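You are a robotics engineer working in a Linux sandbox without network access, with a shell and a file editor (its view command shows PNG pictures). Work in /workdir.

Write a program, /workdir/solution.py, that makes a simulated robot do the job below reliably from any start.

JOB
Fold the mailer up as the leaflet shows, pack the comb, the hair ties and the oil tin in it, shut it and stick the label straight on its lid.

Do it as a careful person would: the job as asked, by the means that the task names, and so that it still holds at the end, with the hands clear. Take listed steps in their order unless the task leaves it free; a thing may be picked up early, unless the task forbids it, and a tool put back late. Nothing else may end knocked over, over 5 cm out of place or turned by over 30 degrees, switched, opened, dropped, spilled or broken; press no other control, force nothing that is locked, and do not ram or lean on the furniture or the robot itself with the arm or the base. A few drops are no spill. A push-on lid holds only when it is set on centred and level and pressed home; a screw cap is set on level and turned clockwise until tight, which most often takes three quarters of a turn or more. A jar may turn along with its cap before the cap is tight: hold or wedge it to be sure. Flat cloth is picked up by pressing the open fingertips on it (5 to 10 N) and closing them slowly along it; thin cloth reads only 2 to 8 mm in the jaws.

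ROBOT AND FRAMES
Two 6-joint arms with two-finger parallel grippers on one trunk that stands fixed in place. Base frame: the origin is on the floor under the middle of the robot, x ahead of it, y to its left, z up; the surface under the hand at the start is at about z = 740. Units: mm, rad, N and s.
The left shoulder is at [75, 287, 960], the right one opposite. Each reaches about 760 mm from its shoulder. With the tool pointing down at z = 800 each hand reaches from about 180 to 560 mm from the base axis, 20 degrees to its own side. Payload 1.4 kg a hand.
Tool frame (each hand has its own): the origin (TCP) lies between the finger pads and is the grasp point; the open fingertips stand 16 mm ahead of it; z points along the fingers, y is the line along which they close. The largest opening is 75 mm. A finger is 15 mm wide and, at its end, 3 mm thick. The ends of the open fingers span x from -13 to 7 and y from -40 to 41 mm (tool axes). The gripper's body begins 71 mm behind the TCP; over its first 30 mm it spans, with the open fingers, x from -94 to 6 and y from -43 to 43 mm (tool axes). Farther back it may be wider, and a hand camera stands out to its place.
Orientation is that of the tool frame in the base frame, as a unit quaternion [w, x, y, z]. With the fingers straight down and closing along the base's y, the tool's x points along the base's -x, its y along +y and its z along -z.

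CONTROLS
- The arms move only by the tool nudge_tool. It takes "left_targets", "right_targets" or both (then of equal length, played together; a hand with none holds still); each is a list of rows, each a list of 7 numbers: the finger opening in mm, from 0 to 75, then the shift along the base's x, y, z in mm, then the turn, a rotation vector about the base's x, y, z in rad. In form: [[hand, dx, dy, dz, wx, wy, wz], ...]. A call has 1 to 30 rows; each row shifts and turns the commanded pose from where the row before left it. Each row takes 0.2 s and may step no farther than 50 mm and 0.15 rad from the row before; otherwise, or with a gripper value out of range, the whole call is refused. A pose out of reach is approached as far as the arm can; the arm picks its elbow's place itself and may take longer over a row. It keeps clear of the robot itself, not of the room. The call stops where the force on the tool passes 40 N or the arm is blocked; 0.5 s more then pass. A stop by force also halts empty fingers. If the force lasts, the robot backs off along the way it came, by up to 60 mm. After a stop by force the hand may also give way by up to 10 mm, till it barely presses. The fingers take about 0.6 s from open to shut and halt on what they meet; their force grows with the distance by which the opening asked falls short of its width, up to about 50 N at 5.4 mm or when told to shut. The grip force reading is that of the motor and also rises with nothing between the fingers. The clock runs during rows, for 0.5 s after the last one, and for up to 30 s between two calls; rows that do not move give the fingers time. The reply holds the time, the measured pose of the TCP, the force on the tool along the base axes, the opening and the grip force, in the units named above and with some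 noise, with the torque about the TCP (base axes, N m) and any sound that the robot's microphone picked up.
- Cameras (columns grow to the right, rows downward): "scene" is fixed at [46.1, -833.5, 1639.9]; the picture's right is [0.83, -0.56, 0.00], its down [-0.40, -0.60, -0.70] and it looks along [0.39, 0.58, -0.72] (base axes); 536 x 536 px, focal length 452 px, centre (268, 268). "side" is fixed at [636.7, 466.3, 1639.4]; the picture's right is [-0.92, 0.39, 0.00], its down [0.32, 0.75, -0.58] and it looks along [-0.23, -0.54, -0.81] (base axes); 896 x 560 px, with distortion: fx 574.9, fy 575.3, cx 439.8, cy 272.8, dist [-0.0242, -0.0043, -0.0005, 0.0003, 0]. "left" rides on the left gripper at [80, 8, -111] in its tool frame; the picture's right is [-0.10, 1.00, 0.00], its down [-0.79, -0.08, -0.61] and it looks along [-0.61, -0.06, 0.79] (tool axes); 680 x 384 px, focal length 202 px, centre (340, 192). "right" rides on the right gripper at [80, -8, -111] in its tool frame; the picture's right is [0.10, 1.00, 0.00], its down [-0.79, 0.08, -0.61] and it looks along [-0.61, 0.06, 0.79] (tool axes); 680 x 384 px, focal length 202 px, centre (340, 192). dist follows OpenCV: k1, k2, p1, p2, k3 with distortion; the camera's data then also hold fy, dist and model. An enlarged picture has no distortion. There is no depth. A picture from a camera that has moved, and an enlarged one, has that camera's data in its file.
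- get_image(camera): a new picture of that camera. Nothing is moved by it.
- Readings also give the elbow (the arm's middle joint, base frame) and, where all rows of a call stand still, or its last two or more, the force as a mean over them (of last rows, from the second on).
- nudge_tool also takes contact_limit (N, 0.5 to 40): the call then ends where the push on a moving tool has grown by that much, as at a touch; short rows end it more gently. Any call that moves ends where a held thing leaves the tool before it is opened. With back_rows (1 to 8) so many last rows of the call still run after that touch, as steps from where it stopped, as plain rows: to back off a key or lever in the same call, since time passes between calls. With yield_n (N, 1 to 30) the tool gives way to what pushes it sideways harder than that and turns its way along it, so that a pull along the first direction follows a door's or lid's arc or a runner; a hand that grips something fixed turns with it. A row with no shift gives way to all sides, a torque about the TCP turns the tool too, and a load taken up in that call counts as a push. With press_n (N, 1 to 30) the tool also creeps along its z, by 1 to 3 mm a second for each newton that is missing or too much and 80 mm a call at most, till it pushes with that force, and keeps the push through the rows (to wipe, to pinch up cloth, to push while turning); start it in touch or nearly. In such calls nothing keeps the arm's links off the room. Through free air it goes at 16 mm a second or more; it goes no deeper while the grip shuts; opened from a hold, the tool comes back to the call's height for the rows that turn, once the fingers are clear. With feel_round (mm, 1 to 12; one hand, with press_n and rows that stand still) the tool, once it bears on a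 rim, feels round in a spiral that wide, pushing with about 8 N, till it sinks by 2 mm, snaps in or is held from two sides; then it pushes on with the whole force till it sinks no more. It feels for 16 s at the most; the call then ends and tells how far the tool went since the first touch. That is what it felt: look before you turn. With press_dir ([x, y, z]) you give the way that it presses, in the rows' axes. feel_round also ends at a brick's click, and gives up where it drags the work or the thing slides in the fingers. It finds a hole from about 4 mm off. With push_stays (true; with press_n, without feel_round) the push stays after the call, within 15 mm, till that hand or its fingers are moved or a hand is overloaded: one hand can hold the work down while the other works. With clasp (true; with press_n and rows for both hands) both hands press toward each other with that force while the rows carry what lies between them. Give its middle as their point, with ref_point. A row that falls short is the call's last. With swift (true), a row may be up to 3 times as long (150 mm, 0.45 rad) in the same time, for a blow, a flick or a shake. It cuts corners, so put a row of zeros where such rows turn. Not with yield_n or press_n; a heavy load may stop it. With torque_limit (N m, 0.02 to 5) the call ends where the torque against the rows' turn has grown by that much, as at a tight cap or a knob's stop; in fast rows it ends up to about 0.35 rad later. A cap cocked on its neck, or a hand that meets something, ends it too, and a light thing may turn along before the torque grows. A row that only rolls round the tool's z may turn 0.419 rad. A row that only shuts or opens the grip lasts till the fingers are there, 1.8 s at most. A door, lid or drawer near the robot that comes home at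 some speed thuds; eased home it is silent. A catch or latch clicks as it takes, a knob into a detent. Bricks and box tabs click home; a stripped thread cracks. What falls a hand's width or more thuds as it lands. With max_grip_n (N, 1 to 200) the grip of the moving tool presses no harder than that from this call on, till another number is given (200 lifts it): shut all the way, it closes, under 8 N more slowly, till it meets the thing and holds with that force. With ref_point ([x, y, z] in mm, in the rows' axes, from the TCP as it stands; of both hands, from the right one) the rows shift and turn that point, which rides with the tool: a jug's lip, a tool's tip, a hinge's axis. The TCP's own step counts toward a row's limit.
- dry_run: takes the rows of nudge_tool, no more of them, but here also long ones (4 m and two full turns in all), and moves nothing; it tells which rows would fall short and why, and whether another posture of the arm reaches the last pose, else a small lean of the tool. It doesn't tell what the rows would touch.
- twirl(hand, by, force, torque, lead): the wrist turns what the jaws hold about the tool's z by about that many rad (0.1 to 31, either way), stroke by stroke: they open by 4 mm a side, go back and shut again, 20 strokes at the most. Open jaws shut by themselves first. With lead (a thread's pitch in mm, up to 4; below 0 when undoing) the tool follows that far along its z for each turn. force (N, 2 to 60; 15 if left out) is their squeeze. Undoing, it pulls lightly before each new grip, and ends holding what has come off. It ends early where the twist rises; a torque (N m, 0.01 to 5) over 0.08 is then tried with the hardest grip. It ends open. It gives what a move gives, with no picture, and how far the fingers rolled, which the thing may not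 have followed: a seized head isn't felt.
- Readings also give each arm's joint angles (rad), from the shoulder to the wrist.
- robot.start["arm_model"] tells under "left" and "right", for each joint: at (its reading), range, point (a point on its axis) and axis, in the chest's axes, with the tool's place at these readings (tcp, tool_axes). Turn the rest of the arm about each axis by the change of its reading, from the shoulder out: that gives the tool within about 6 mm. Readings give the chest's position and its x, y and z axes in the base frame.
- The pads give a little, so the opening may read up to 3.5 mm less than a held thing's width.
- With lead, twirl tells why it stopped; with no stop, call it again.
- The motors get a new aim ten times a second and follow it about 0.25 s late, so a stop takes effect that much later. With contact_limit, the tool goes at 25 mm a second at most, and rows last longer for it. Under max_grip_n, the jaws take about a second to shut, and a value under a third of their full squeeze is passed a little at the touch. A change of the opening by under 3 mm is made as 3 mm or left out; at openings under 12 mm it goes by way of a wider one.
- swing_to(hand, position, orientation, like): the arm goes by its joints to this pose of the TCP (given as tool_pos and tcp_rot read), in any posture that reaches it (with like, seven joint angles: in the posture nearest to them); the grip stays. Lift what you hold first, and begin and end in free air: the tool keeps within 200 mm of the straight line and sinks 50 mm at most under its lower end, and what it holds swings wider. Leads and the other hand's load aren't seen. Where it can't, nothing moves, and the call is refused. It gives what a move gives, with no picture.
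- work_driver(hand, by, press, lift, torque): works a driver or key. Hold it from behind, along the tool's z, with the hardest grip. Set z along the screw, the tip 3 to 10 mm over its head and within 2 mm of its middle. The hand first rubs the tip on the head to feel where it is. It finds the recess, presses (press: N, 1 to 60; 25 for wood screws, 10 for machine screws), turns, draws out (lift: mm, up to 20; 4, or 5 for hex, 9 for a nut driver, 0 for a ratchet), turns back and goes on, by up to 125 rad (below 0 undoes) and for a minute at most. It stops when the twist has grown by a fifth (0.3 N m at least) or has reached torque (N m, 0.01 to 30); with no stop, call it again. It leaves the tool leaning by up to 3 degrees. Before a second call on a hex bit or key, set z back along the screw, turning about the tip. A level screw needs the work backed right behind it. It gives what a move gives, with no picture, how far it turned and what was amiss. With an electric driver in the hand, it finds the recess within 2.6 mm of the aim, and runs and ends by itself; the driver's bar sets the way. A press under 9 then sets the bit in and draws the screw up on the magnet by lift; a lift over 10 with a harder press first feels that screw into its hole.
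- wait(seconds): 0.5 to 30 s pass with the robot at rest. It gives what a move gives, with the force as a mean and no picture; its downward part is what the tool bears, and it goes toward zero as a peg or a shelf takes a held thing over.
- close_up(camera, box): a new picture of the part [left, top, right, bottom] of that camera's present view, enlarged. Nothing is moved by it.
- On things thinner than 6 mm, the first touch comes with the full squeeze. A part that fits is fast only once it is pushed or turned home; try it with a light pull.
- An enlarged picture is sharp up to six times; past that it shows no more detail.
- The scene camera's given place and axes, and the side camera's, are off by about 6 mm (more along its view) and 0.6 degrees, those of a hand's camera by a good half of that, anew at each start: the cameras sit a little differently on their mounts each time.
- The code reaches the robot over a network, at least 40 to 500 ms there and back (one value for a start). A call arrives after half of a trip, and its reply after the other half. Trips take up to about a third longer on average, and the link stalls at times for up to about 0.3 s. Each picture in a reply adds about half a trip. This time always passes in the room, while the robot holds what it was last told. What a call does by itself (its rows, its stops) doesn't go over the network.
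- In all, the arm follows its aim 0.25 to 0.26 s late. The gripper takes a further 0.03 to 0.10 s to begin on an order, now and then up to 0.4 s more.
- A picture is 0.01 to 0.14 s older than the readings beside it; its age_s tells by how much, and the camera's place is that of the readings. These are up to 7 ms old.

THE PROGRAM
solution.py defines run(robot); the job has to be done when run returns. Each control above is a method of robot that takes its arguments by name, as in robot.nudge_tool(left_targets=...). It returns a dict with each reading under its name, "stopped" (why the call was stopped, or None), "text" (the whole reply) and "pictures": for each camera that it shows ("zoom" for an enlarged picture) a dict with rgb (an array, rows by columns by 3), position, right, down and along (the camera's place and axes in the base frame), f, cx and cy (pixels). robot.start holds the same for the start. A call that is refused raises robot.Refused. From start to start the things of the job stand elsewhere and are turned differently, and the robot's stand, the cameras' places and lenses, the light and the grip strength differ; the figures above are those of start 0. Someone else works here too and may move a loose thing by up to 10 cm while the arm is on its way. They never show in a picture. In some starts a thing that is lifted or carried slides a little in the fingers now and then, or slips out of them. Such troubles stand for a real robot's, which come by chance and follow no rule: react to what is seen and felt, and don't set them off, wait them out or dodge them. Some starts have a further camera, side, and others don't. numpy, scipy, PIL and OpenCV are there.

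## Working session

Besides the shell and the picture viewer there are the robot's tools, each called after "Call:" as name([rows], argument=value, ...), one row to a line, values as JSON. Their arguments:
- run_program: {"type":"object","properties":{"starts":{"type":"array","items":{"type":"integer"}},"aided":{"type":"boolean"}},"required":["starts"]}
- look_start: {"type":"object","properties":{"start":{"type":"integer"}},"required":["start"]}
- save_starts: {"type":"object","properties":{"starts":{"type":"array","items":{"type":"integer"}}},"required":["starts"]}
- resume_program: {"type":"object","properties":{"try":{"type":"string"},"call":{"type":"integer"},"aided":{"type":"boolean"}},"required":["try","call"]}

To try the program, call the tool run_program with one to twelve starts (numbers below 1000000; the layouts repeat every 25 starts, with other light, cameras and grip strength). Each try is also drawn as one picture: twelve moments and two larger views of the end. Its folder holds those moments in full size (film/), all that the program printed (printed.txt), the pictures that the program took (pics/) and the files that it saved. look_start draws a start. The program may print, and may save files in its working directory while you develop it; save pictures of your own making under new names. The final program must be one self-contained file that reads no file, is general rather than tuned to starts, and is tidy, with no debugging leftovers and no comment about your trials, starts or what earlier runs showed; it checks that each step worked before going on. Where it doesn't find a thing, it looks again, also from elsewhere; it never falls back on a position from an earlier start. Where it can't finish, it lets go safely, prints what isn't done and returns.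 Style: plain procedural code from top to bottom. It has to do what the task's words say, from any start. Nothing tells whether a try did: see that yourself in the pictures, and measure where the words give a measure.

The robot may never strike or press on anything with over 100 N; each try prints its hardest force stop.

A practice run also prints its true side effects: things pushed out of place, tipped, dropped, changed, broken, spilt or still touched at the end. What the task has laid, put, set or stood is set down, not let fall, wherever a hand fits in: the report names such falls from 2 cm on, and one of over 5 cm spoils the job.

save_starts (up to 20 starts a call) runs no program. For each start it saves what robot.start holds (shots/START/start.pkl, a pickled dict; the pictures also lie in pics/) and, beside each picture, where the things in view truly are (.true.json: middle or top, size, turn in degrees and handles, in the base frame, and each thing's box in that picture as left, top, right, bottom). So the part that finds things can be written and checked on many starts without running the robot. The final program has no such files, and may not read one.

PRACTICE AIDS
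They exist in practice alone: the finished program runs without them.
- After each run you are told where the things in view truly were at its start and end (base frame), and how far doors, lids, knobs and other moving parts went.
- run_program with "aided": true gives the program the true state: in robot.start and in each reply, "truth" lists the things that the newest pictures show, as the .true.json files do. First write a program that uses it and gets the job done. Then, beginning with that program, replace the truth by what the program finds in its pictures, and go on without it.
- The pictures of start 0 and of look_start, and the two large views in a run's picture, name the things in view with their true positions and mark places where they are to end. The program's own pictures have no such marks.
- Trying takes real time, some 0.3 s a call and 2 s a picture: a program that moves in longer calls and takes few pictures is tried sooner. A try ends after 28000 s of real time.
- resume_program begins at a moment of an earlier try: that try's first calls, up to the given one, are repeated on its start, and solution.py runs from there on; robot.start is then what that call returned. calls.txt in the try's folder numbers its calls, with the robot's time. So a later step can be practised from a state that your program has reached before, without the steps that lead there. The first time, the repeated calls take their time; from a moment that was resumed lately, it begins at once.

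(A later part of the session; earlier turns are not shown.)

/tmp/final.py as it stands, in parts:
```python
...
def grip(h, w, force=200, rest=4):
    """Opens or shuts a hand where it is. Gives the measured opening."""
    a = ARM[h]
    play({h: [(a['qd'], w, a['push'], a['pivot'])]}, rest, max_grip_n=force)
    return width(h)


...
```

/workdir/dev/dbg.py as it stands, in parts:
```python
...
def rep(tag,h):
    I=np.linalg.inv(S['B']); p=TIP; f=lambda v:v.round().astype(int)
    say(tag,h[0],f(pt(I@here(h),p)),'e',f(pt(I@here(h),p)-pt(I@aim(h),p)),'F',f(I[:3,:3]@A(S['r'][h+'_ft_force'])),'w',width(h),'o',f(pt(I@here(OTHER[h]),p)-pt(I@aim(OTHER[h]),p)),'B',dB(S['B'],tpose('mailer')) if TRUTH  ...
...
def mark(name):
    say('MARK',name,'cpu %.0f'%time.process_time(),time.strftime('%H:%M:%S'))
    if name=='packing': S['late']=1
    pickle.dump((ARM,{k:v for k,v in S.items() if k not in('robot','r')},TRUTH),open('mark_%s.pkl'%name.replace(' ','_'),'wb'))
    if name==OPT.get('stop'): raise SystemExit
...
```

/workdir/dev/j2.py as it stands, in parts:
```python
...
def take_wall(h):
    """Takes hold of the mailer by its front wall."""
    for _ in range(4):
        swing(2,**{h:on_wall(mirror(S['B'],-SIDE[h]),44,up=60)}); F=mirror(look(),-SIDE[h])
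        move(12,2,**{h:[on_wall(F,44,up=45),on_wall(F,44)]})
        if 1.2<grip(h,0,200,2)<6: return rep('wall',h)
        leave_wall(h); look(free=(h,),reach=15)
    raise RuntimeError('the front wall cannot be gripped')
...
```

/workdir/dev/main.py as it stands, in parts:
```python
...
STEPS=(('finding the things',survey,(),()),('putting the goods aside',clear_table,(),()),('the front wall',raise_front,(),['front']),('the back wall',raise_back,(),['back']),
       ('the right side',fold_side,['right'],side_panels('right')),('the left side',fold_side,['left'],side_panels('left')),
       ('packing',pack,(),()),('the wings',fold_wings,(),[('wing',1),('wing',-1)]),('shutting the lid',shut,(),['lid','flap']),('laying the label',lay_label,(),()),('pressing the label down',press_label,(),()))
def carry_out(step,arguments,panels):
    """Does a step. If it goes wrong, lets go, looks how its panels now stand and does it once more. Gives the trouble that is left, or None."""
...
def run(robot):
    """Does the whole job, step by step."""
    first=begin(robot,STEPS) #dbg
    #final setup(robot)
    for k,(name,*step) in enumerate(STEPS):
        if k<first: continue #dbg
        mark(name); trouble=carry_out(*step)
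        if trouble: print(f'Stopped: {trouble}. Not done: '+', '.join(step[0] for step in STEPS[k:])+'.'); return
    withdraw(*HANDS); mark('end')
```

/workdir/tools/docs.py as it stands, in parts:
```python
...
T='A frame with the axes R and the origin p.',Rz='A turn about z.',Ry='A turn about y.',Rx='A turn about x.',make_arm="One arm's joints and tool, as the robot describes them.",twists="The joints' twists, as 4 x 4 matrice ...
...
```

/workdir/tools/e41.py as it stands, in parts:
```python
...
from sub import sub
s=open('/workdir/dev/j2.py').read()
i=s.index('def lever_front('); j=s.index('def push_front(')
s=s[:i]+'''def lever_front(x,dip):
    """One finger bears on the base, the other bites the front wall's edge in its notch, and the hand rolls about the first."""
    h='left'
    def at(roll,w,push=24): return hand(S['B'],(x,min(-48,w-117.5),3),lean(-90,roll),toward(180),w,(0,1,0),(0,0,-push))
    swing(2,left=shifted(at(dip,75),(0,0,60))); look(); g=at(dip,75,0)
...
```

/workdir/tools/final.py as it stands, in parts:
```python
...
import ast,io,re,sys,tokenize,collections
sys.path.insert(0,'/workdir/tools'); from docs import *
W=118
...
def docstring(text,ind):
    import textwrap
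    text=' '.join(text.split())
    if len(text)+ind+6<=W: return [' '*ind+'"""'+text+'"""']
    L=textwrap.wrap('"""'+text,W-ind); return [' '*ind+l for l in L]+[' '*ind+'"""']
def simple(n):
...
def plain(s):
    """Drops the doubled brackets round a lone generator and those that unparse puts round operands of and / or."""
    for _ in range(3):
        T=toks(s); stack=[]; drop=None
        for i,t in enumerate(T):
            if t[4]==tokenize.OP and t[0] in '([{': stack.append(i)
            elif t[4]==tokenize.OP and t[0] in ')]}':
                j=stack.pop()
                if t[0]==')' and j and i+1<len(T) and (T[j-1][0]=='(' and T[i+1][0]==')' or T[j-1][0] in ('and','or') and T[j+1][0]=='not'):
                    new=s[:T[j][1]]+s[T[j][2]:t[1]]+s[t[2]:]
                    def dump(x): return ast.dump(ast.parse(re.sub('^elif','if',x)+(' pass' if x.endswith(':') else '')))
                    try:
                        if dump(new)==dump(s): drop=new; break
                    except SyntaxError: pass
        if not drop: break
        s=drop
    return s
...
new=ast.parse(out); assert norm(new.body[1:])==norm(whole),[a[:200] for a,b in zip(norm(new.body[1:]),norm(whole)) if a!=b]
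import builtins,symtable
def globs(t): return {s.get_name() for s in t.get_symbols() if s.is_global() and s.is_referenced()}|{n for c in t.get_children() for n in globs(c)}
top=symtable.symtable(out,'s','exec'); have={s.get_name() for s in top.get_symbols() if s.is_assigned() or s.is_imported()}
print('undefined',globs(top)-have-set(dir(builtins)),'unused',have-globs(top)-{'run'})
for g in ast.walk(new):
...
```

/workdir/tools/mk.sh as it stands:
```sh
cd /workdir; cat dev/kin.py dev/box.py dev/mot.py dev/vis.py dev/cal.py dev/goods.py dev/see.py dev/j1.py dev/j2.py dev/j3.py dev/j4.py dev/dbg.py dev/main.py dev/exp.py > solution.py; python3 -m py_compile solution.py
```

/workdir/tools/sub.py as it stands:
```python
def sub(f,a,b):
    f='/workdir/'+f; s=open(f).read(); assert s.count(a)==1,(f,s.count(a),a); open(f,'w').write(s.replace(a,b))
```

```bash
cd /workdir && grep -n "rep(\|FRONT_EAR" /tmp/final.py; sed -n '1,60p;1640,1800p' /tmp/final.py
```

```text
1909:            return rep('wall', h)
2091:FRONT_EAR = (
2102:EARS.update({('front', h): (ROLL_AT[h], *FRONT_EAR) for h in HANDS})
"""Folds the mailer, packs the comb, the hair ties and the oil tin, shuts it and sticks the label on its lid.

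The arms and cameras are first measured in on the flat blank. From then on a model of the card is fitted to the
pictures before and after each fold, and a fold that has not taken is done again.

Lengths are in mm, forces in N, angles in degrees (joint angles in rad). Frames are 4 x 4 matrices.
B is the mailer's frame: on the table under the middle of its base, y toward the lid, x to its right side.
F is another frame, often B mirrored so that one routine serves both sides. G is a pose of the tool.
h is a hand ('left' or 'right'), q its joint angles and w its opening.
"""

import math
import re

import cv2
import numpy as np
from scipy.optimize import least_squares
from scipy.spatial.distance import cdist
from scipy.spatial.transform import Rotation


# --------------------------------------------------------------------------------------------------------------------
# Geometry and the arm model
# --------------------------------------------------------------------------------------------------------------------

def vec(*v):
    """An array of floats, from numbers or from one sequence."""
    return np.array(v[0] if len(v) == 1 else v, float)


def rotation(v):
    """The matrix of a rotation vector."""
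    return cv2.Rodrigues(np.asarray(v, float).reshape(3, 1))[0]


def rotation_vector(R):
    """The rotation vector of a matrix."""
    return Rotation.from_matrix(R).as_rotvec()


def quaternion_matrix(q):
    """The matrix of a quaternion [w, x, y, z]."""
    return Rotation.from_quat([q[1], q[2], q[3], q[0]]).as_matrix()


def unit(v):
    """The direction of a vector."""
    v = np.asarray(v, float)
    return v / np.linalg.norm(v)


def frame(R=None, p=(0, 0, 0)):
    """A frame with the axes R and the origin p."""
    M = np.eye(4)
    if R is not None:
        M[:3, :3] = R
    M[:3, 3] = p
    return M


    KNOWN['goods'][name] = find(name, F1)


def park(name):
    """Puts one thing aside."""
    for _ in range(6):
        if parked(name):
            return
        plan = take_up(name, TILTS)
        if plan:
            put_aside(name, plan[1])
        else:
            draw_in(name)
    insist(parked(name), f'the {name} is in the way')


def clear_table():
    """Puts the goods aside, within the left hand's reach."""
    tilts = {name: (grasp(name, F, TILTS) or (F, 90))[1] for name, F in KNOWN['goods'].items()}
    for name in sorted(GOODS, key=lambda name: (tilts[name], -KNOWN['goods'][name][1, 3])):
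        park(name)


# Points of the blank on which a fingertip can slide it.
HOLDS = (
    [(s * x, y) for s in (1, -1) for x, y in ((110, 20), (110, -20), (195, 0), (120, 90), (120, -90), (55, 180))]
    + [(0, -90), (0, 20), (0, 140), (0, 215)]
)


def on_blank(h, B, p, z, push=(0, 0, 0)):
    """The waypoint with a fingertip over this point of the flat blank."""
    return hand(WORLD, placed(B, (*p, z - TABLE)), lean(90 * SIDE[h], 15), toward(180 + 60 * SIDE[h]), 0, push=push)


def plan_slide(B, B1):
    """A point on the blank for each hand, by which they can slide it from B to B1; or None."""
    path = [between(B, B1, t) for t in np.linspace(0, 1, 6)]
    tracks = {p: vec([placed(F, (*p, 0)) for F in path]) for p in HOLDS}

    def strain(h, p):
        return np.abs(np.linalg.norm((tracks[p] - ARM[h]['pt'][0])[:, :2], axis=1) - 370).max()

    fit = {
        h: [p for p in HOLDS if strain(h, p) < 150 and reachable(h, *(on_blank(h, F, p, 3) for F in (B, B1)))]
        for h in HANDS
    }
    pairs = [
        (a, b)
        for a in fit['left']
        for b in fit['right']
        if (tracks[a] - tracks[b])[:, 1].min() > 140 and math.dist(a, b) > 180
    ]
    return min(
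        (dict(zip(HANDS, pair)) for pair in pairs),
        key=lambda holds: sum(strain(*item) for item in holds.items()),
        default=None
    )


def off_feeder(B, B1):
    """Whether the flat blank gets from B to B1 without coming nearer to the feeder than it may."""

    def apart(F):
        return distance(corners(F, {}), KNOWN['blocks'][:1]).min()

    return min(apart(between(B, B1, t)) for t in np.linspace(0.2, 1, 5)) > min(20, apart(B) - 2)


def slide(goal):
    """Slides the flat blank to a place under two fingertips, in as many stages as that takes."""
    for _ in range(9):
        B = look(free=HANDS)
        far, turn = offset(B, goal)
        if far < 10 and turn < 4:
            return
        stages = [
            frame(None, (0, aside, 0)) @ between(B, goal, share)
            for share in (1, 0.6, 0.4, 0.25, 0.15)
            for aside in (0, 50)[:1 + (share < 1)]
            if share * turn < 70
        ]
        B1, holds = next(
            ((B1, holds) for B1 in stages if off_feeder(B, B1) and (holds := plan_slide(B, B1))), (None, None)
        )
        insist(holds, 'the blank cannot be slid into place')

        def drawn(h, t):
            F, p = between(B, B1, t), holds[h]
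            return on_blank(
                h,
                F,
                p,
                3,
                3.5 * unit(placed(between(B, B1, t + 0.05), (*p, 0)) - placed(between(B, B1, t - 0.05), (*p, 0)))
                - (0, 0, 5)
            )

        swing(**{h: on_blank(h, B, holds[h], 70) for h in HANDS})
        if offset(B, look())[0] > 10:
            continue
        move(12, 2, **{h: [on_blank(h, B, holds[h], 6), on_blank(h, B, holds[h], 3, (0, 0, -5))] for h in HANDS})
        move(8, 3, **{h: [drawn(h, t) for t in np.linspace(0, 1, 6)] for h in HANDS})
        move(15, 0, **{h: [on_blank(h, B1, holds[h], 4), on_blank(h, B1, holds[h], 100)] for h in HANDS})
        KNOWN['B'] = B1
        look(reach=18)
    raise RuntimeError('the blank will not slide into place')


def bench(x, y, yaw):
    """A place to work on the mailer. Those for work on its right side keep away from a feeder that stands close."""
    return station(x, y + (y > 0) * np.clip(KNOWN['label'][1, 3] + 285, 0, 40), yaw)


# --------------------------------------------------------------------------------------------------------------------
# Folding the walls
# --------------------------------------------------------------------------------------------------------------------

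# A crease's torque, in N mm per mm of its length and per degree.
CREASE = 0.021


def against(B, name, bends, p, angle, z, x, rest=0):
    """The waypoint that holds a panel at this angle against its crease, with the fingertips on its outer face at p.
    """
    _, at, out, outline = PANELS[name]
    F = panel_frame(name, {**bends, name: angle})
    length = np.ptp(outline @ vec(out[1], -out[0]))
    force = CREASE * length * np.clip(angle - rest, 0, 0.4 * angle + 8.4) / ((vec(p) - at) @ out)
    return hand(B, placed(F, (*p, -2.5)), z, x, push=F[:3, 2] * force)


def along(plan, angle):
    """A plan's other columns, at this value of its first."""
    plan = vec(plan)
    return [np.interp(angle, plan[:, 0], column) for column in plan.T[1:]]


def anchor(h, p, z, x, w, force):
    """Pins the blank to the table with one hand."""
    swing(**{h: hand(KNOWN['B'], (*p, 83), z, x, w)})
    g = hand(look(), (*p, 3), z, x, w)
    move(15, 0, **{h: shifted(g, (0, 0, 7))})
    move(3, 1, **{h: [g, dict(g, push=vec(0, 0, -force))]})


def lever_front(x, dip):
    """One finger bears on the base, the other bites the front wall's edge in its notch, and the hand rolls about the
    first.
    """
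    h = 'left'

    def at(roll, w, push=24):
        return hand(
            KNOWN['B'], (x, min(-48, w - 117.5), 3), lean(-90, roll), toward(180), w, (0, 1, 0), (0, 0, -push)
        )

    swing(2, left=shifted(at(dip, 75), (0, 0, 60)))
    look()
    g = at(dip, 75, 0)
    move(12, 2, left=[shifted(g, (0, 0, 40)), shifted(g, (0, 0, 9))])
```

```bash
cd /workdir && cat > /tmp/e.py <<'E'
import sys; sys.path.insert(0,'/workdir/tools')
from sub import sub
sub('dev/j2.py',"if 1.2<grip(h,0,200,2)<6: return rep('wall',h)","if 1.2<grip(h,0,200,2)<6: rep('wall',h); return")
sub('dev/main.py',"""    for k,(name,*step) in enumerate(STEPS):
        if k<first: continue #dbg
        mark(name); trouble=carry_out(*step)""","""    for k,step in enumerate(STEPS):
        if k<first: continue #dbg
        mark(step[0]); trouble=carry_out(*step[1:])""")
sub('dev/main.py',"', '.join(step[0] for step in STEPS[k:])","', '.join(name for name,*_ in STEPS[k:])")
sub('tools/final.py','''import builtins,symtable
def globs(t): return {s.get_name() for s in t.get_symbols() if s.is_global() and s.is_referenced()}|{n for c in t.get_children() for n in globs(c)}
top=symtable.symtable(out,'s','exec'); have={s.get_name() for s in top.get_symbols() if s.is_assigned() or s.is_imported()}
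''','''import builtins,dis
def globs(c): return {i.argval for i in dis.get_instructions(c) if i.opname in ('LOAD_GLOBAL','LOAD_NAME')}|{n for k in c.co_consts if hasattr(k,'co_code') for n in globs(k)}
top=compile(out,'s','exec'); have={i.argval for i in dis.get_instructions(top) if i.opname=='STORE_NAME'}
''')
sub('tools/final.py',"L=textwrap.wrap('\"\"\"'+text,W-ind); return","L=textwrap.wrap('\"\"\"'+text,min(W-ind,len(text)-12)); return")
E
python3 /tmp/e.py; python3 tools/final.py /tmp/final.py; sed -n '2640,2850p' /tmp/final.py
```

```text
undefined set() unused {'__doc__'}
2841 lines; too long: []
    misfit, G = min(seen, key=lambda patch: patch[0], default=(99, None))
    shift = G[:3, 3] - middle[:3, 3] if misfit < 16 else np.zeros(3)
    far_end = frame(about_z(heading(F[:3, 0])), placed(F, (shift[0], 40, 0)))
    edges = {shot['name']: pale_edge(shot, far_end, (-22, 22)) for shot in shots}
    plain, turn = edges['left'] if edges.get('left', (0,))[0] > 0.14 else max(edges.values())
    if plain > 0.14:
        return shift, turn
    if misfit < 16:
        return shift, heading(G[:3, 0]) % 180 - 90


def at_label(L, az, tilt, back=0, up=0, w=0):
    """The pinch on the label's free end in the feeder, from this azimuth."""
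    return hand(
        L,
        vec(-19 * toward(az)[0], -24, 75 + up) - toward(az) * back,
        lean(az, tilt),
        toward(az - 90 if az < 100 else az + 90),
        w
    )


def with_label(F, az, w=0, back=0):
    """The same pinch, with the label flat between the jaws in the frame F."""
    return hand(
        F,
        vec(-19 * toward(az)[0], -24, 0) - toward(az) * back,
        toward(az),
        toward(az - 90 if az < 100 else az + 90),
        w
    )


def label_place(B):
    """The label's frame when it lies on the lid."""
    return B @ frame(None, (20, -3, 66))


def over_lid(B, up, bow=34):
    """The label's frame when it slopes down to its place on the lid, its far edge so high over that."""
    return (
        label_place(B) @ frame(None, (0, 40, up)) @ frame(about_x(-bow)) @ frame(None, (0, -64, 0))
        @ frame(about_x(bow - 34)) @ frame(None, (0, 24, 0))
    )


def peel():
    """Takes the label off the feeder with the right hand. Gives the azimuth of the pinch."""
    for _ in range(4):
        withdraw('right')
        find_feeder(KNOWN['label'])
        L = KNOWN['label']
        ways = [(az, tilt) for tilt in (57, 48, 64, 40) for az in (50, 70, 90, 130, 110)]
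        side = next(
            (
                side
                for side in ways
                if reachable('right', at_label(L, *side), at_label(L, *side, 30), at_label(L, *side, 0, 90))
            ),
            None
        )
        insist(side, 'the label is out of reach')
        swing(2, right=at_label(L, *side, 30, 5, 34))
        move(8, 2, right=at_label(L, *side, w=34))
        trim('right')
        grip('right', 0, 200, 3)
        move(5, 1, right=at_label(L, *side, 3, 20))
        move(8, 1, right=at_label(L, *side, 0, 90))
        left = spot(snaps(placed(L, (0, 0, 75)), 90), 'label', L)
        if left is None or offset(L, left)[0] > 20:
            return side[0]
    raise RuntimeError('the label will not come off the feeder')


def lay_label():
    """Fetches the label, lines it up over the lid, sets its far edge down, has the left hand press that, and
    lets it fall flat.
    """
    az = peel()
    ARM['right']['load'] = [(0, 0, 45, 35)]
    swing(right=with_label(over_lid(KNOWN['B'], 60), az))
    ARM['right']['load'] = []
    B = look()
    L = label_place(B)
    slip = frame(about_z(-3.5), (3, 0, 0))

    def held(up, bow=34, w=0, back=0):
        return with_label(over_lid(B, up, bow) @ np.linalg.inv(slip), az, w, back)

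    def tip(z, force=0):
        return hand(L, (0, 32, z), lean(-15, 20), toward(150), push=(0, 0, -force))

    swing(3, left=hand(L, (-30, 45, 130), lean(-5, 22), toward(160), 75))
    seen = False
    for _ in range(4):
        move(8, 2, right=[held(35), held(12)])
        trim('right')
        F = over_lid(B, 12)
        sight = see_label(F)
        if sight is None:
            continue
        seen = True
        shift, turn = sight
        roll = label_roll(F)
        slip = slip @ frame(about_z((turn - roll * F[2, 1]) / F[2, 2]) @ about_y(roll), shift)
        if np.linalg.norm(shift) < 2.5 and abs(turn) < 1.2 and (abs(roll) < 2):
            break
    insist(seen, 'the label is not in the hand')
    bow = np.clip(24 - np.degrees(slip[2, 0]), 24, 34)
    move(3, 2, right=[held(0), held(0, bow)])
    swing(left=tip(50))
    move(8, 1, left=tip(8))
    move(2, 2, left=[tip(2), tip(1, 3)])
    grip('right', 12, 200, 2)
    move(4, 2, right=held(0, bow, 12, 30))
    move(10, 1, right=held(50, bow, 12, 70))
    lift_off('left')
    withdraw(*HANDS)


def press_label():
    """Presses the label down all along, and checks that it lies straight."""

    def dab(y, z, force=0):
        return hand(label_place(KNOWN['B']), (0, y, z), lean(90, 15), toward(-90), 32, push=(0, 0, -force))

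    look()
    swing(2, right=dab(35, 40))
    look()
    for y in range(35, -36, -10):
        move(5, 1, right=[dab(y, 8), dab(y, 1), dab(y, 0, 8)])
        move(5, 0, right=dab(y, 8))
    lift_off('right')
    withdraw('right')
    peer('left', label_place(KNOWN['B'])[:3, 3], 0)
    sight = see_label(label_place(look()))
    insist(sight and abs(sight[1]) < 6, 'the label is not seen to lie straight on the lid')


# --------------------------------------------------------------------------------------------------------------------
# The job
# --------------------------------------------------------------------------------------------------------------------

def let_go():
    """Sets down or frees whatever the hands hold or press, and takes them away."""
    for h in HANDS:
        try:
            ARM[h]['load'] = []
            resync(h)
            move(8, 0, **{h: way(here(h))})
            if ARM[h]['w'] == 0 and width(h) > 30:
                move(
                    8,
                    1,
                    {'contact_limit': 12},
                    **{h: way(frame(None, (0, 0, TABLE + 7 - placed(here(h), TIP)[2])) @ here(h))}
                )
            grip(h, min(75, width(h) + 30), 200, 2)
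            move(12, 0, **{h: way(aim(h) @ frame(None, (0, 0, -50)))})
            withdraw(h)
        except Exception as trouble:
            print(f'The {h} hand stays where it is: {trouble}.')


def side_panels(h):
    """The panels that make up one hand's side."""
    return [(name, SIDE[h]) for name in ('back ear', 'front ear', 'outer', 'top', 'inner')]


# The steps in their order: name, routine, its arguments, and the panels that it bends.
STEPS = (
    ('finding the things', survey, (), ()),
    ('putting the goods aside', clear_table, (), ()),
    ('the front wall', raise_front, (), ['front']),
    ('the back wall', raise_back, (), ['back']),
    ('the right side', fold_side, ['right'], side_panels('right')),
    ('the left side', fold_side, ['left'], side_panels('left')),
    ('packing', pack, (), ()),
    ('the wings', fold_wings, (), [('wing', 1), ('wing', -1)]),
    ('shutting the lid', shut, (), ['lid', 'flap']),
    ('laying the label', lay_label, (), ()),
    ('pressing the label down', press_label, (), ())
)


def carry_out(step, arguments, panels):
    """Does a step. If it goes wrong, lets go, looks how its panels now stand and does it once more. Gives the trouble
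    that is left, or None.
    """
    trouble = None
    for _ in range(2):
        try:
            if trouble and step is not survey:
                look({name: (KNOWN['bends'].get(name, 0), 20) for name in panels}, HANDS, 30)
            step(*arguments)
            return None
        except Exception as error:
            trouble = trouble or error
            let_go()
    return trouble


def run(robot):
    """Does the whole job, step by step."""
    setup(robot)
    for k, step in enumerate(STEPS):
        trouble = carry_out(*step[1:])
        if trouble:
            print(f'Stopped: {trouble}. Not done: ' + ', '.join(name for name, *_ in STEPS[k:]) + '.')
            return
    withdraw(*HANDS)
```

```bash
cd /workdir && cat > /tmp/e.py <<'E'
import sys; sys.path.insert(0,'/workdir/tools')
from sub import sub
sub('tools/final.py',"if t[0]==')' and j and i+1<len(T) and (T[j-1][0]=='(' and T[i+1][0]==')' or T[j-1][0] in ('and','or') and T[j+1][0]=='not'):","if t[0]==')' and j and (i+1<len(T) and T[j-1][0]=='(' and T[i+1][0]==')' or T[j-1][0] in ('and','or') and ' and ' not in s[T[j][2]:t[1]]):")
E
python3 /tmp/e.py; python3 tools/final.py; mkdir -p old/dev_089 && cp dev/*.py old/dev_089/ && cp solution.py old/final_089.py; grep -n "open(\|import os\|pickle\|truth" solution.py; head -c 600 runs/088_start309/calls.txt
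```

```text
undefined set() unused {'__doc__'}
2841 lines; too long: []
1 2.6 s nudge_tool
2 6.0 s nudge_tool
3 6.2 s close_up
4 6.5 s close_up
5 6.8 s close_up
6 7.1 s close_up
7 7.6 s close_up
8 7.9 s close_up
9 8.4 s close_up
10 8.8 s close_up
11 9.1 s close_up
12 9.4 s close_up
13 9.7 s close_up
14 13.8 s nudge_tool
15 13.9 s close_up
16 17.4 s nudge_tool
17 17.5 s close_up
18 22.2 s nudge_tool
19 22.4 s close_up
20 26.4 s nudge_tool
21 26.6 s close_up
22 30.6 s nudge_tool
23 30.8 s close_up
24 34.8 s nudge_tool
25 35.0 s close_up
26 39.7 s nudge_tool
27 39.9 s close_up
28 43.5 s nudge_tool
29 43.7 s close_up
30 47.7 s nudge_tool
31 47.9 s close_up
32 52.0 s n
```

Call:
run_program(starts=[406,410,412,414,415,416,417,418,419,420,421,424])

```text
start 406: the program ran to its end; ended at 1500 s after 848 calls; force stops 0; side effects: none; picture: runs/089_start406/film.png
truly, at the start (base frame, mm): mailer middle [291.0, -47.0, 741.0], turned -75.0 degrees; comb middle [561.0, 274.0, 748.0], turned 129.0 degrees; mailer inside top [295.0, -46.0, 743.0], turned -75.0 degrees; hair ties middle [353.0, 330.0, 748.0], turned -87.0 degrees; oil tin middle [438.0, 227.0, 749.0], turned -38.0 degrees; label middle [375.0, -365.0, 815.0], turned -63.0 degrees; mailer right outer wall middle [325.0, -174.0, 741.0], turned to -0.0 degrees (shut 90.0, open 0.0); mailer left back ear middle [347.0, 93.0, 741.0], turned to 0.0 degrees (shut 90.0, open 0.0); mailer left lid wing middle [438.0, 107.0, 741.0], turned to 0.0 degrees (shut 90.0, open 0.0); mailer back wall middle [380.0, -23.0, 741.0], turned to -0.0 degrees (shut 90.0, open 0.0); mailer front wall middle [203.0, -71.0, 741.0], turned to 0.0 degrees (shut 90.0, open 0.0); mailer right back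 ear middle [410.0, -141.0, 741.0], turned to 0.0 degrees (shut 90.0, open 0.0); mailer right wall top middle [335.0, -208.0, 741.0], turned to 0.0 degrees (shut 90.0, open 0.0); mailer right front ear middle [236.0, -188.0, 741.0], turned to -0.0 degrees (shut 90.0, open 0.0); mailer left inner wall middle [239.0, 148.0, 741.0], turned to 0.0 degrees (shut 90.0, open 0.0); mailer left wall top middle [248.0, 114.0, 741.0], turned to 0.0 degrees (shut 90.0, open 0.0)
truly, at the end (base frame, mm): mailer middle [381.0, -43.0, 741.0], turned -58.0 degrees; comb middle [415.0, -29.0, 751.0], turned 121.0 degrees; mailer inside top [384.0, -41.0, 743.0], turned -58.0 degrees; hair ties middle [385.0, -77.0, 751.0], turned 122.0 degrees; oil tin middle [345.0, -17.0, 752.0], turned -96.0 degrees; label middle [382.0, -62.0, 806.0], turned -64.0 degrees; label feeder middle [413.0, -346.0, 777.0], turned -63.0 degrees; mailer right front ear middle [403.0, -142.0, 773.0], turned to 89.5 degrees (shut 90.0, open 0.0); mailer right wall top middle [431.0, -124.0, 806.0], turned to 93.7 degrees (shut 90.0, open 0.0); mailer front wall middle [330.0, -74.0, 774.0], turned to 89.4 degrees (shut 90.0, open 0.0); mailer tuck flap middle [333.0, -73.0, 773.0], turned to 88.3 degrees (shut 90.0, open 0.0); mailer right outer wall middle [433.0, -127.0, 774.0], turned to 89.6 degrees (shut 90.0, open 0.0); mailer right lid wing middle [426.0, -115.0, 780.0], turned to 94.8 degrees (shut 90.0, open 0.0); mailer right inner wall middle [429.0, -121.0, 774.0], turned to 85.6 degrees (shut 90.0, open 0.0); mailer left wall top middle [331.0, 38.0, 806.0], turned to 92.3 degrees (shut 90.0, open 0.0); mailer lid middle [381.0, -43.0, 804.0], turned to 91.3 degrees (shut 90.0, open 0.0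)
truly, parts that move: mailer right outer wall turns from 90 (shut) to 0 (open) degrees: -0 at the start, -0 to 90.4 on the way, 89.6 at the end; mailer left back ear turns from 90 (shut) to 0 (open) degrees: 0 at the start, -19 to 148.2 on the way, 89.5 at the end; mailer left lid wing turns from 90 (shut) to 0 (open) degrees: 0 at the start, -3.7 to 159.3 on the way, 94.4 at the end; mailer back wall turns from 90 (shut) to 0 (open) degrees: -0 at the start, -0.3 to 144.4 on the way, 91 at the end; mailer front wall turns from 90 (shut) to 0 (open) degrees: 0 at the start, 0 to 149.1 on the way, 89.4 at the end; mailer right back ear turns from 90 (shut) to 0 (open) degrees: 0 at the start, -19 to 144.9 on the way, 89.5 at the end; mailer right wall top turns from 90 (shut) to 0 (open) degrees: 0 at the start, -0.1 to 99 on the way, 93.7 at the end; mailer right front ear turns from 90 (shut) to 0 (open) degrees: -0 at the start, -30.8 to 149.8 on the way, 89.5 at the end

start 410: the program ran to its end; ended at 1869 s after 876 calls; force stops 1, the hardest at 40 N; side effects: none; picture: runs/089_start410/film.png
truly, at the start (base frame, mm): mailer middle [402.0, -47.0, 741.0], turned -71.0 degrees; comb middle [423.0, 330.0, 748.0], turned 163.0 degrees; mailer inside top [406.0, -46.0, 743.0], turned -71.0 degrees; hair ties middle [625.0, 221.0, 748.0], turned -2.0 degrees; oil tin middle [471.0, 206.0, 749.0], turned 54.0 degrees; label middle [477.0, -351.0, 815.0], turned -95.0 degrees; mailer front wall middle [315.0, -76.0, 741.0], turned to 0.0 degrees (shut 90.0, open 0.0); mailer right front ear middle [355.0, -191.0, 741.0], turned to -0.0 degrees (shut 90.0, open 0.0); mailer right outer wall middle [444.0, -171.0, 741.0],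 turned to -0.0 degrees (shut 90.0, open 0.0); mailer left front ear middle [278.0, 39.0, 741.0], turned to -0.0 degrees (shut 90.0, open 0.0); mailer right wall top middle [455.0, -205.0, 741.0], turned to 0.0 degrees (shut 90.0, open 0.0); mailer left outer wall middle [360.0, 77.0, 741.0], turned to -0.0 degrees (shut 90.0, open 0.0); mailer back wall middle [489.0, -18.0, 741.0], turned to -0.0 degrees (shut 90.0, open 0.0); mailer right inner wall middle [466.0, -239.0, 741.0], turned to 0.0 degrees (shut 90.0, open 0.0); mailer right back ear middle [526.0, -133.0, 741.0], turned to 0.0 degrees (shut 90.0, open 0.0); mailer left wall top middle [348.0, 111.0, 741.0], turned to 0.0 degrees (shut 90.0, open 0.0)
truly, at the end (base frame, mm): mailer middle [379.0, -30.0, 741.0], turned -55.0 degrees; comb middle [405.0, -2.0, 751.0], turned 125.0 degrees; mailer inside top [383.0, -28.0, 743.0], turned -55.0 degrees; hair ties middle [382.0, -57.0, 751.0], turned -55.0 degrees; oil tin middle [342.0, -3.0, 752.0], turned -1.0 degrees; label middle [389.0, -49.0, 806.0], turned -55.0 degrees; mailer right front ear middle [407.0, -127.0, 773.0], turned to 89.5 degrees (shut 90.0, open 0.0); mailer right wall top middle [434.0, -108.0, 806.0], turned to 93.3 degrees (shut 90.0, open 0.0); mailer front wall middle [331.0, -64.0, 774.0], turned to 89.3 degrees (shut 90.0, open 0.0); mailer tuck flap middle [333.0, -63.0, 773.0], turned to 88.4 degrees (shut 90.0, open 0.0); mailer right lid wing middle [429.0, -100.0, 780.0], turned to 92.4 degrees (shut 90.0, open 0.0); mailer right outer wall middle [436.0, -111.0, 774.0], turned to 89.6 degrees (shut 90.0, open 0.0); mailer right inner wall middle [432.0, -105.0, 774.0], turned to 86.1 degrees (shut 90.0, open 0.0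); label feeder middle [519.0, -355.0, 777.0], turned -96.0 degrees; mailer left wall top middle [325.0, 48.0, 806.0], turned to 92.2 degrees (shut 90.0, open 0.0); mailer lid middle [380.0, -30.0, 804.0], turned to 91.2 degrees (shut 90.0, open 0.0)
truly, parts that move: mailer front wall turns from 90 (shut) to 0 (open) degrees: 0 at the start, 0 to 148.6 on the way, 89.3 at the end; mailer right front ear turns from 90 (shut) to 0 (open) degrees: -0 at the start, -28.6 to 149.7 on the way, 89.5 at the end; mailer right outer wall turns from 90 (shut) to 0 (open) degrees: -0 at the start, -0 to 90.4 on the way, 89.6 at the end; mailer left front ear turns from 90 (shut) to 0 (open) degrees: -0 at the start, -28.6 to 147.2 on the way, 89.5 at the end; mailer right wall top turns from 90 (shut) to 0 (open) degrees: 0 at the start, -0.3 to 99.4 on the way, 93.3 at the end; mailer left outer wall turns from 90 (shut) to 0 (open) degrees: -0 at the start, -0 to 90.4 on the way, 89.6 at the end; mailer back wall turns from 90 (shut) to 0 (open) degrees: -0 at the start, -0.1 to 148 on the way, 91.1 at the end; mailer right inner wall turns from 90 (shut) to 0 (open) degrees: 0 at the start, 0 to 112.1 on the way, 86.1 at the end

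start 412: the program ran to its end; ended at 1564 s after 851 calls; force stops 0; side effects: none; picture: runs/089_start412/film.png
truly, at the start (base frame, mm): mailer middle [279.0, 59.0, 741.0], turned -102.0 degrees; comb middle [674.0, 303.0, 748.0], turned 72.0 degrees; mailer inside top [283.0, 58.0, 743.0], turned -102.0 degrees; hair ties middle [432.0, 342.0, 748.0], turned -11.0 degrees; oil tin middle [653.0, 105.0, 749.0], turned 38.0 degrees; label middle [524.0, -232.0, 815.0], turned -83.0 degrees; mailer left inner wall middle [319.0, 257.0, 741.0], turned to 0.0 degrees (shut 90.0, open 0.0); mailer right back ear middle [343.0, -78.0, 741.0], turned to 0.0 degrees (shut 90.0, open 0.0); mailer left wall top middle [312.0, 222.0, 741.0], turned to 0.0 degrees (shut 90.0, open 0.0); mailer right outer wall middle [253.0, -70.0, 741.0], turned to -0.0 degrees (shut 90.0, open 0.0); mailer left outer wall middle [305.0, 187.0, 741.0], turned to -0.0 degrees (shut 90.0, open 0.0); mailer right wall top middle [246.0, -105.0, 741.0], turned to 0.0 degrees (shut 90.0, open 0.0); mailer right inner wall middle [239.0, -139.0, 741.0], turned to 0.0 degrees (shut 90.0, open 0.0); mailer left front ear middle [215.0, 196.0, 741.0], turned to -0.0 degrees (shut 90.0, open 0.0); mailer right lid wing middle [435.0, -87.0, 741.0], turned to 0.0 degrees (shut 90.0, open 0.0); mailer back wall middle [369.0, 40.0, 741.0], turned to -0.0 degrees (shut 90.0, open 0.0)
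truly, at the end (base frame, mm): mailer middle [395.0, -43.0, 741.0], turned -57.0 degrees; comb middle [429.0, -27.0, 751.0], turned -57.0 degrees; mailer inside top [398.0, -41.0, 743.0], turned -57.0 degrees; hair ties middle [397.0, -73.0, 751.0], turned -57.0 degrees; oil tin middle [359.0, -17.0, 752.0], turned -12.0 degrees; label middle [402.0, -59.0, 806.0], turned -58.0 degrees; mailer right front ear middle [419.0, -141.0, 773.0], turned to 89.5 degrees (shut 90.0, open 0.0); mailer right wall top middle [447.0, -123.0, 806.0], turned to 93.3 degrees (shut 90.0, open 0.0); mailer front wall middle [345.0, -75.0, 774.0], turned to 89.2 degrees (shut 90.0, open 0.0); mailer tuck flap middle [348.0, -73.0, 773.0], turned to 88.4 degrees (shut 90.0, open 0.0); mailer right lid wing middle [442.0, -114.0, 780.0], turned to 93.9 degrees (shut 90.0, open 0.0); mailer right outer wall middle [448.0, -126.0, 774.0], turned to 89.6 degrees (shut 90.0, open 0.0); mailer right inner wall middle [445.0, -120.0, 774.0], turned to 86.1 degrees (shut 90.0, open 0.0); mailer left wall top middle [343.0, 37.0, 806.0], turned to 93.4 degrees (shut 90.0, open 0.0); mailer lid middle [395.0, -43.0, 804.0], turned to 91.2 degrees (shut 90.0, open 0.0); mailer left back ear middle [370.0, 55.0, 772.0], turned to 89.5 degrees (shut 90.0, open 0.0)
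truly, parts that move: mailer left inner wall turns from 90 (shut) to 0 (open) degrees: 0 at the start, 0 to 105.5 on the way, 85.9 at the end; mailer right back ear turns from 90 (shut) to 0 (open) degrees: 0 at the start, -27.8 to 146.9 on the way, 89.5 at the end; mailer left wall top turns from 90 (shut) to 0 (open) degrees: 0 at the start, 0 to 99.5 on the way, 93.4 at the end; mailer right outer wall turns from 90 (shut) to 0 (open) degrees: -0 at the start, -0 to 90.4 on the way, 89.6 at the end; mailer left outer wall turns from 90 (shut) to 0 (open) degrees: -0 at the start, -0 to 90.4 on the way, 89.6 at the end; mailer right wall top turns from 90 (shut) to 0 (open) degrees: 0 at the start, -0.1 to 99.5 on the way, 93.3 at the end; mailer right inner wall turns from 90 (shut) to 0 (open) degrees: 0 at the start, 0 to 110 on the way, 86.1 at the end; mailer left front ear turns from 90 (shut) to 0 (open) degrees: -0 at the start, -28.4 to 152 on the way, 89.5 at the end

start 414: the program ran to its end; ended at 1396 s after 835 calls; force stops 1, the hardest at 40 N; side effects: none; picture: runs/089_start414/film.png
truly, at the start (base frame, mm): mailer middle [306.0, -66.0, 741.0], turned -80.0 degrees; comb middle [592.0, 216.0, 748.0], turned 172.0 degrees; mailer inside top [310.0, -65.0, 743.0], turned -80.0 degrees; hair ties middle [472.0, 206.0, 748.0], turned 88.0 degrees; oil tin middle [341.0, 245.0, 749.0], turned -24.0 degrees; label middle [482.0, -284.0, 815.0], turned -115.0 degrees; mailer back wall middle [397.0, -50.0, 741.0], turned to -0.0 degrees (shut 90.0, open 0.0); mailer front wall middle [216.0, -81.0, 741.0], turned to 0.0 degrees (shut 90.0, open 0.0); mailer right outer wall middle [329.0, -195.0, 741.0], turned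 to -0.0 degrees (shut 90.0, open 0.0); mailer right back ear middle [416.0, -170.0, 741.0], turned to 0.0 degrees (shut 90.0, open 0.0); mailer right front ear middle [238.0, -201.0, 741.0], turned to -0.0 degrees (shut 90.0, open 0.0); mailer right wall top middle [335.0, -230.0, 741.0], turned to 0.0 degrees (shut 90.0, open 0.0); mailer left outer wall middle [284.0, 63.0, 741.0], turned to -0.0 degrees (shut 90.0, open 0.0); mailer left back ear middle [374.0, 69.0, 741.0], turned to 0.0 degrees (shut 90.0, open 0.0); mailer lid middle [485.0, -35.0, 741.0], turned to -0.0 degrees (shut 90.0, open 0.0); mailer left front ear middle [197.0, 38.0, 741.0], turned to -0.0 degrees (shut 90.0, open 0.0)
truly, at the end (base frame, mm): mailer middle [382.0, -34.0, 741.0], turned -56.0 degrees; comb middle [411.0, -15.0, 751.0], turned 123.0 degrees; mailer inside top [385.0, -32.0, 743.0], turned -56.0 degrees; hair ties middle [382.0, -66.0, 751.0], turned 123.0 degrees; oil tin middle [343.0, -6.0, 752.0], turned -81.0 degrees; label middle [391.0, -56.0, 806.0], turned -56.0 degrees; mailer right front ear middle [408.0, -131.0, 773.0], turned to 89.5 degrees (shut 90.0, open 0.0); mailer right wall top middle [435.0, -113.0, 806.0], turned to 93.1 degrees (shut 90.0, open 0.0); mailer front wall middle [333.0, -67.0, 774.0], turned to 89.4 degrees (shut 90.0, open 0.0); mailer tuck flap middle [335.0, -66.0, 774.0], turned to 88.8 degrees (shut 90.0, open 0.0); mailer right lid wing middle [430.0, -105.0, 781.0], turned to 94.0 degrees (shut 90.0, open 0.0); mailer right outer wall middle [437.0, -116.0, 774.0], turned to 89.6 degrees (shut 90.0, open 0.0); label feeder middle [521.0, -301.0, 777.0], turned -115.0 degrees; mailer right inner wall middle [433.0, -110.0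, 774.0], turned to 86.3 degrees (shut 90.0, open 0.0); mailer left wall top middle [329.0, 45.0, 806.0], turned to 92.2 degrees (shut 90.0, open 0.0); mailer left back ear middle [355.0, 63.0, 772.0], turned to 89.5 degrees (shut 90.0, open 0.0)
truly, parts that move: mailer back wall turns from 90 (shut) to 0 (open) degrees: -0 at the start, -0.2 to 148.1 on the way, 91 at the end; mailer front wall turns from 90 (shut) to 0 (open) degrees: 0 at the start, 0 to 149.8 on the way, 89.4 at the end; mailer right outer wall turns from 90 (shut) to 0 (open) degrees: -0 at the start, -0 to 90.4 on the way, 89.6 at the end; mailer right back ear turns from 90 (shut) to 0 (open) degrees: 0 at the start, -28.2 to 148.2 on the way, 89.5 at the end; mailer right front ear turns from 90 (shut) to 0 (open) degrees: -0 at the start, -33.9 to 148.2 on the way, 89.5 at the end; mailer right wall top turns from 90 (shut) to 0 (open) degrees: 0 at the start, -0.1 to 99.7 on the way, 93.1 at the end; mailer left outer wall turns from 90 (shut) to 0 (open) degrees: -0 at the start, -0 to 90.4 on the way, 89.6 at the end; mailer left back ear turns from 90 (shut) to 0 (open) degrees: 0 at the start, -28.2 to 146.7 on the way, 89.5 at the end

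start 415: the program ran to its end; ended at 1406 s after 851 calls; force stops 2, the hardest at 40 N; side effects: none; picture: runs/089_start415/film.png
truly, at the start (base frame, mm): mailer middle [361.0, -56.0, 741.0], turned -88.0 degrees; comb middle [603.0, 293.0, 748.0], turned -20.0 degrees; mailer inside top [365.0, -56.0, 743.0], turned -88.0 degrees; hair ties middle [307.0, 278.0, 748.0], turned 171.0 degrees; oil tin middle [532.0, 446.0, 749.0], turned 32.0 degrees; label middle [603.0, -332.0, 815.0], turned -82.0 degrees; mailer front wall middle [270.0, -59.0, 741.0], turned to 0.0 degrees (shut 90.0, open 0.0); mailer right front ear middle [275.0, -180.0, 741.0], turned to -0.0 degrees (shut 90.0, open 0.0); mailer left front ear middle [268.0, 62.0, 741.0], turned to -0.0 degrees (shut 90.0, open 0.0); mailer right outer wall middle [365.0, -187.0, 741.0], turned to -0.0 degrees (shut 90.0, open 0.0); mailer left outer wall middle [358.0, 75.0, 741.0], turned to -0.0 degrees (shut 90.0, open 0.0); mailer back wall middle [453.0, -54.0, 741.0], turned to -0.0 degrees (shut 90.0, open 0.0); mailer right wall top middle [366.0, -223.0, 741.0], turned to 0.0 degrees (shut 90.0, open 0.0); mailer left wall top middle [356.0, 111.0, 741.0], turned to 0.0 degrees (shut 90.0, open 0.0); mailer right inner wall middle [367.0, -258.0, 741.0], turned to 0.0 degrees (shut 90.0, open 0.0); mailer right back ear middle [455.0, -175.0, 741.0], turned to 0.0 degrees (shut 90.0, open 0.0)
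truly, at the end (base frame, mm): mailer middle [379.0, -36.0, 741.0], turned -56.0 degrees; comb middle [408.0, -13.0, 751.0], turned -55.0 degrees; mailer inside top [382.0, -34.0, 743.0], turned -56.0 degrees; hair ties middle [381.0, -67.0, 751.0], turned 124.0 degrees; oil tin middle [342.0, -9.0, 752.0], turned -51.0 degrees; label middle [389.0, -55.0, 806.0], turned -58.0 degrees; mailer right front ear middle [405.0, -133.0, 773.0], turned to 89.5 degrees (shut 90.0, open 0.0); mailer right wall top middle [432.0, -115.0, 806.0], turned to 93.8 degrees (shut 90.0, open 0.0); mailer front wall middle [330.0, -69.0, 774.0], turned to 89.3 degrees (shut 90.0, open 0.0); mailer tuck flap middle [332.0, -68.0, 773.0], turned to 88.3 degrees (shut 90.0, open 0.0); mailer right outer wall middle [434.0, -118.0, 774.0], turned to 89.6 degrees (shut 90.0, open 0.0); mailer right lid wing middle [428.0, -106.0, 780.0], turned to 93.6 degrees (shut 90.0, open 0.0); mailer right inner wall middle [430.0, -112.0, 774.0], turned to 85.6 degrees (shut 90.0, open 0.0); mailer left wall top middle [326.0, 43.0, 807.0], turned to 82.2 degrees (shut 90.0, open 0.0); mailer lid middle [379.0, -36.0, 804.0], turned to 91.3 degrees (shut 90.0, open 0.0); mailer left back ear middle [352.0, 61.0, 772.0], turned to 89.5 degrees (shut 90.0, open 0.0)
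truly, parts that move: mailer front wall turns from 90 (shut) to 0 (open) degrees: 0 at the start, 0 to 148.8 on the way, 89.3 at the end; mailer right front ear turns from 90 (shut) to 0 (open) degrees: -0 at the start, -29.3 to 149.9 on the way, 89.5 at the end; mailer left front ear turns from 90 (shut) to 0 (open) degrees: -0 at the start, -29.3 to 150 on the way, 89.5 at the end; mailer right outer wall turns from 90 (shut) to 0 (open) degrees: -0 at the start, -0 to 90.4 on the way, 89.6 at the end; mailer left outer wall turns from 90 (shut) to 0 (open) degrees: -0 at the start, -0 to 90.4 on the way, 89.6 at the end; mailer back wall turns from 90 (shut) to 0 (open) degrees: -0 at the start, -0.1 to 148.4 on the way, 91 at the end; mailer right wall top turns from 90 (shut) to 0 (open) degrees: 0 at the start, -0.2 to 99.5 on the way, 93.8 at the end; mailer left wall top turns from 90 (shut) to 0 (open) degrees: 0 at the start, 0 to 99.7 on the way, 82.2 at the end

start 416: the program ran to its end; ended at 1434 s after 793 calls; force stops 0; side effects: none; picture: runs/089_start416/film.png
truly, at the start (base frame, mm): mailer middle [338.0, -103.0, 741.0], turned -83.0 degrees; comb middle [498.0, 144.0, 748.0], turned -156.0 degrees; mailer inside top [342.0, -102.0, 743.0], turned -83.0 degrees; hair ties middle [356.0, 193.0, 748.0], turned 5.0 degrees; oil tin middle [628.0, 67.0, 749.0], turned 13.0 degrees; label middle [379.0, -437.0, 815.0], turned -67.0 degrees; mailer right outer wall middle [354.0, -233.0, 741.0], turned to -0.0 degrees (shut 90.0, open 0.0); mailer right wall top middle [359.0, -268.0, 741.0], turned to 0.0 degrees (shut 90.0, open 0.0); mailer right front ear middle [264.0, -234.0, 741.0], turned to -0.0 degrees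 (shut 90.0, open 0.0); mailer right inner wall middle [363.0, -303.0, 741.0], turned to 0.0 degrees (shut 90.0, open 0.0); mailer right back ear middle [443.0, -211.0, 741.0], turned to 0.0 degrees (shut 90.0, open 0.0); mailer front wall middle [247.0, -114.0, 741.0], turned to 0.0 degrees (shut 90.0, open 0.0); mailer back wall middle [429.0, -91.0, 741.0], turned to -0.0 degrees (shut 90.0, open 0.0); label feeder middle [419.0, -420.0, 777.0], turned -67.0 degrees; mailer right lid wing middle [532.0, -190.0, 741.0], turned to 0.0 degrees (shut 90.0, open 0.0); mailer lid middle [518.0, -80.0, 741.0], turned to -0.0 degrees (shut 90.0, open 0.0)
truly, at the end (base frame, mm): mailer middle [395.0, -45.0, 741.0], turned -57.0 degrees; comb middle [427.0, -28.0, 751.0], turned 123.0 degrees; mailer inside top [398.0, -43.0, 743.0], turned -57.0 degrees; hair ties middle [394.0, -71.0, 751.0], turned -57.0 degrees; oil tin middle [352.0, -8.0, 752.0], turned -33.0 degrees; label middle [402.0, -61.0, 806.0], turned -57.0 degrees; label feeder middle [419.0, -421.0, 777.0], turned -67.0 degrees; mailer right front ear middle [418.0, -143.0, 773.0], turned to 89.5 degrees (shut 90.0, open 0.0); mailer right wall top middle [446.0, -125.0, 806.0], turned to 94.5 degrees (shut 90.0, open 0.0); mailer front wall middle [345.0, -77.0, 774.0], turned to 89.3 degrees (shut 90.0, open 0.0); mailer tuck flap middle [347.0, -76.0, 773.0], turned to 88.4 degrees (shut 90.0, open 0.0); mailer right lid wing middle [441.0, -116.0, 780.0], turned to 94.8 degrees (shut 90.0, open 0.0); mailer right outer wall middle [448.0, -128.0, 774.0], turned to 89.6 degrees (shut 90.0, open 0.0); mailer right inner wall middle [444.0, -122.0, 774.0], turned to 84.8 degrees (shut 90.0, open 0.0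); mailer lid middle [395.0, -45.0, 804.0], turned to 91.2 degrees (shut 90.0, open 0.0); mailer left wall top middle [343.0, 35.0, 807.0], turned to 85.4 degrees (shut 90.0, open 0.0)
truly, parts that move: mailer right outer wall turns from 90 (shut) to 0 (open) degrees: -0 at the start, -0.1 to 90.4 on the way, 89.6 at the end; mailer right wall top turns from 90 (shut) to 0 (open) degrees: 0 at the start, 0 to 99.6 on the way, 94.5 at the end; mailer right front ear turns from 90 (shut) to 0 (open) degrees: -0 at the start, -28.3 to 151.9 on the way, 89.5 at the end; mailer right inner wall turns from 90 (shut) to 0 (open) degrees: 0 at the start, -0.2 to 107.9 on the way, 84.8 at the end; mailer right back ear turns from 90 (shut) to 0 (open) degrees: 0 at the start, -27.8 to 148.8 on the way, 89.5 at the end; mailer front wall turns from 90 (shut) to 0 (open) degrees: 0 at the start, 0 to 148.6 on the way, 89.3 at the end; mailer back wall turns from 90 (shut) to 0 (open) degrees: -0 at the start, -0 to 147.7 on the way, 91.1 at the end; mailer right lid wing turns from 90 (shut) to 0 (open) degrees: 0 at the start, 0 to 159.8 on the way, 94.8 at the end

start 417: the program ran to its end; ended at 1492 s after 858 calls; force stops 1, the hardest at 40 N; side effects: none; picture: runs/089_start417/film.png
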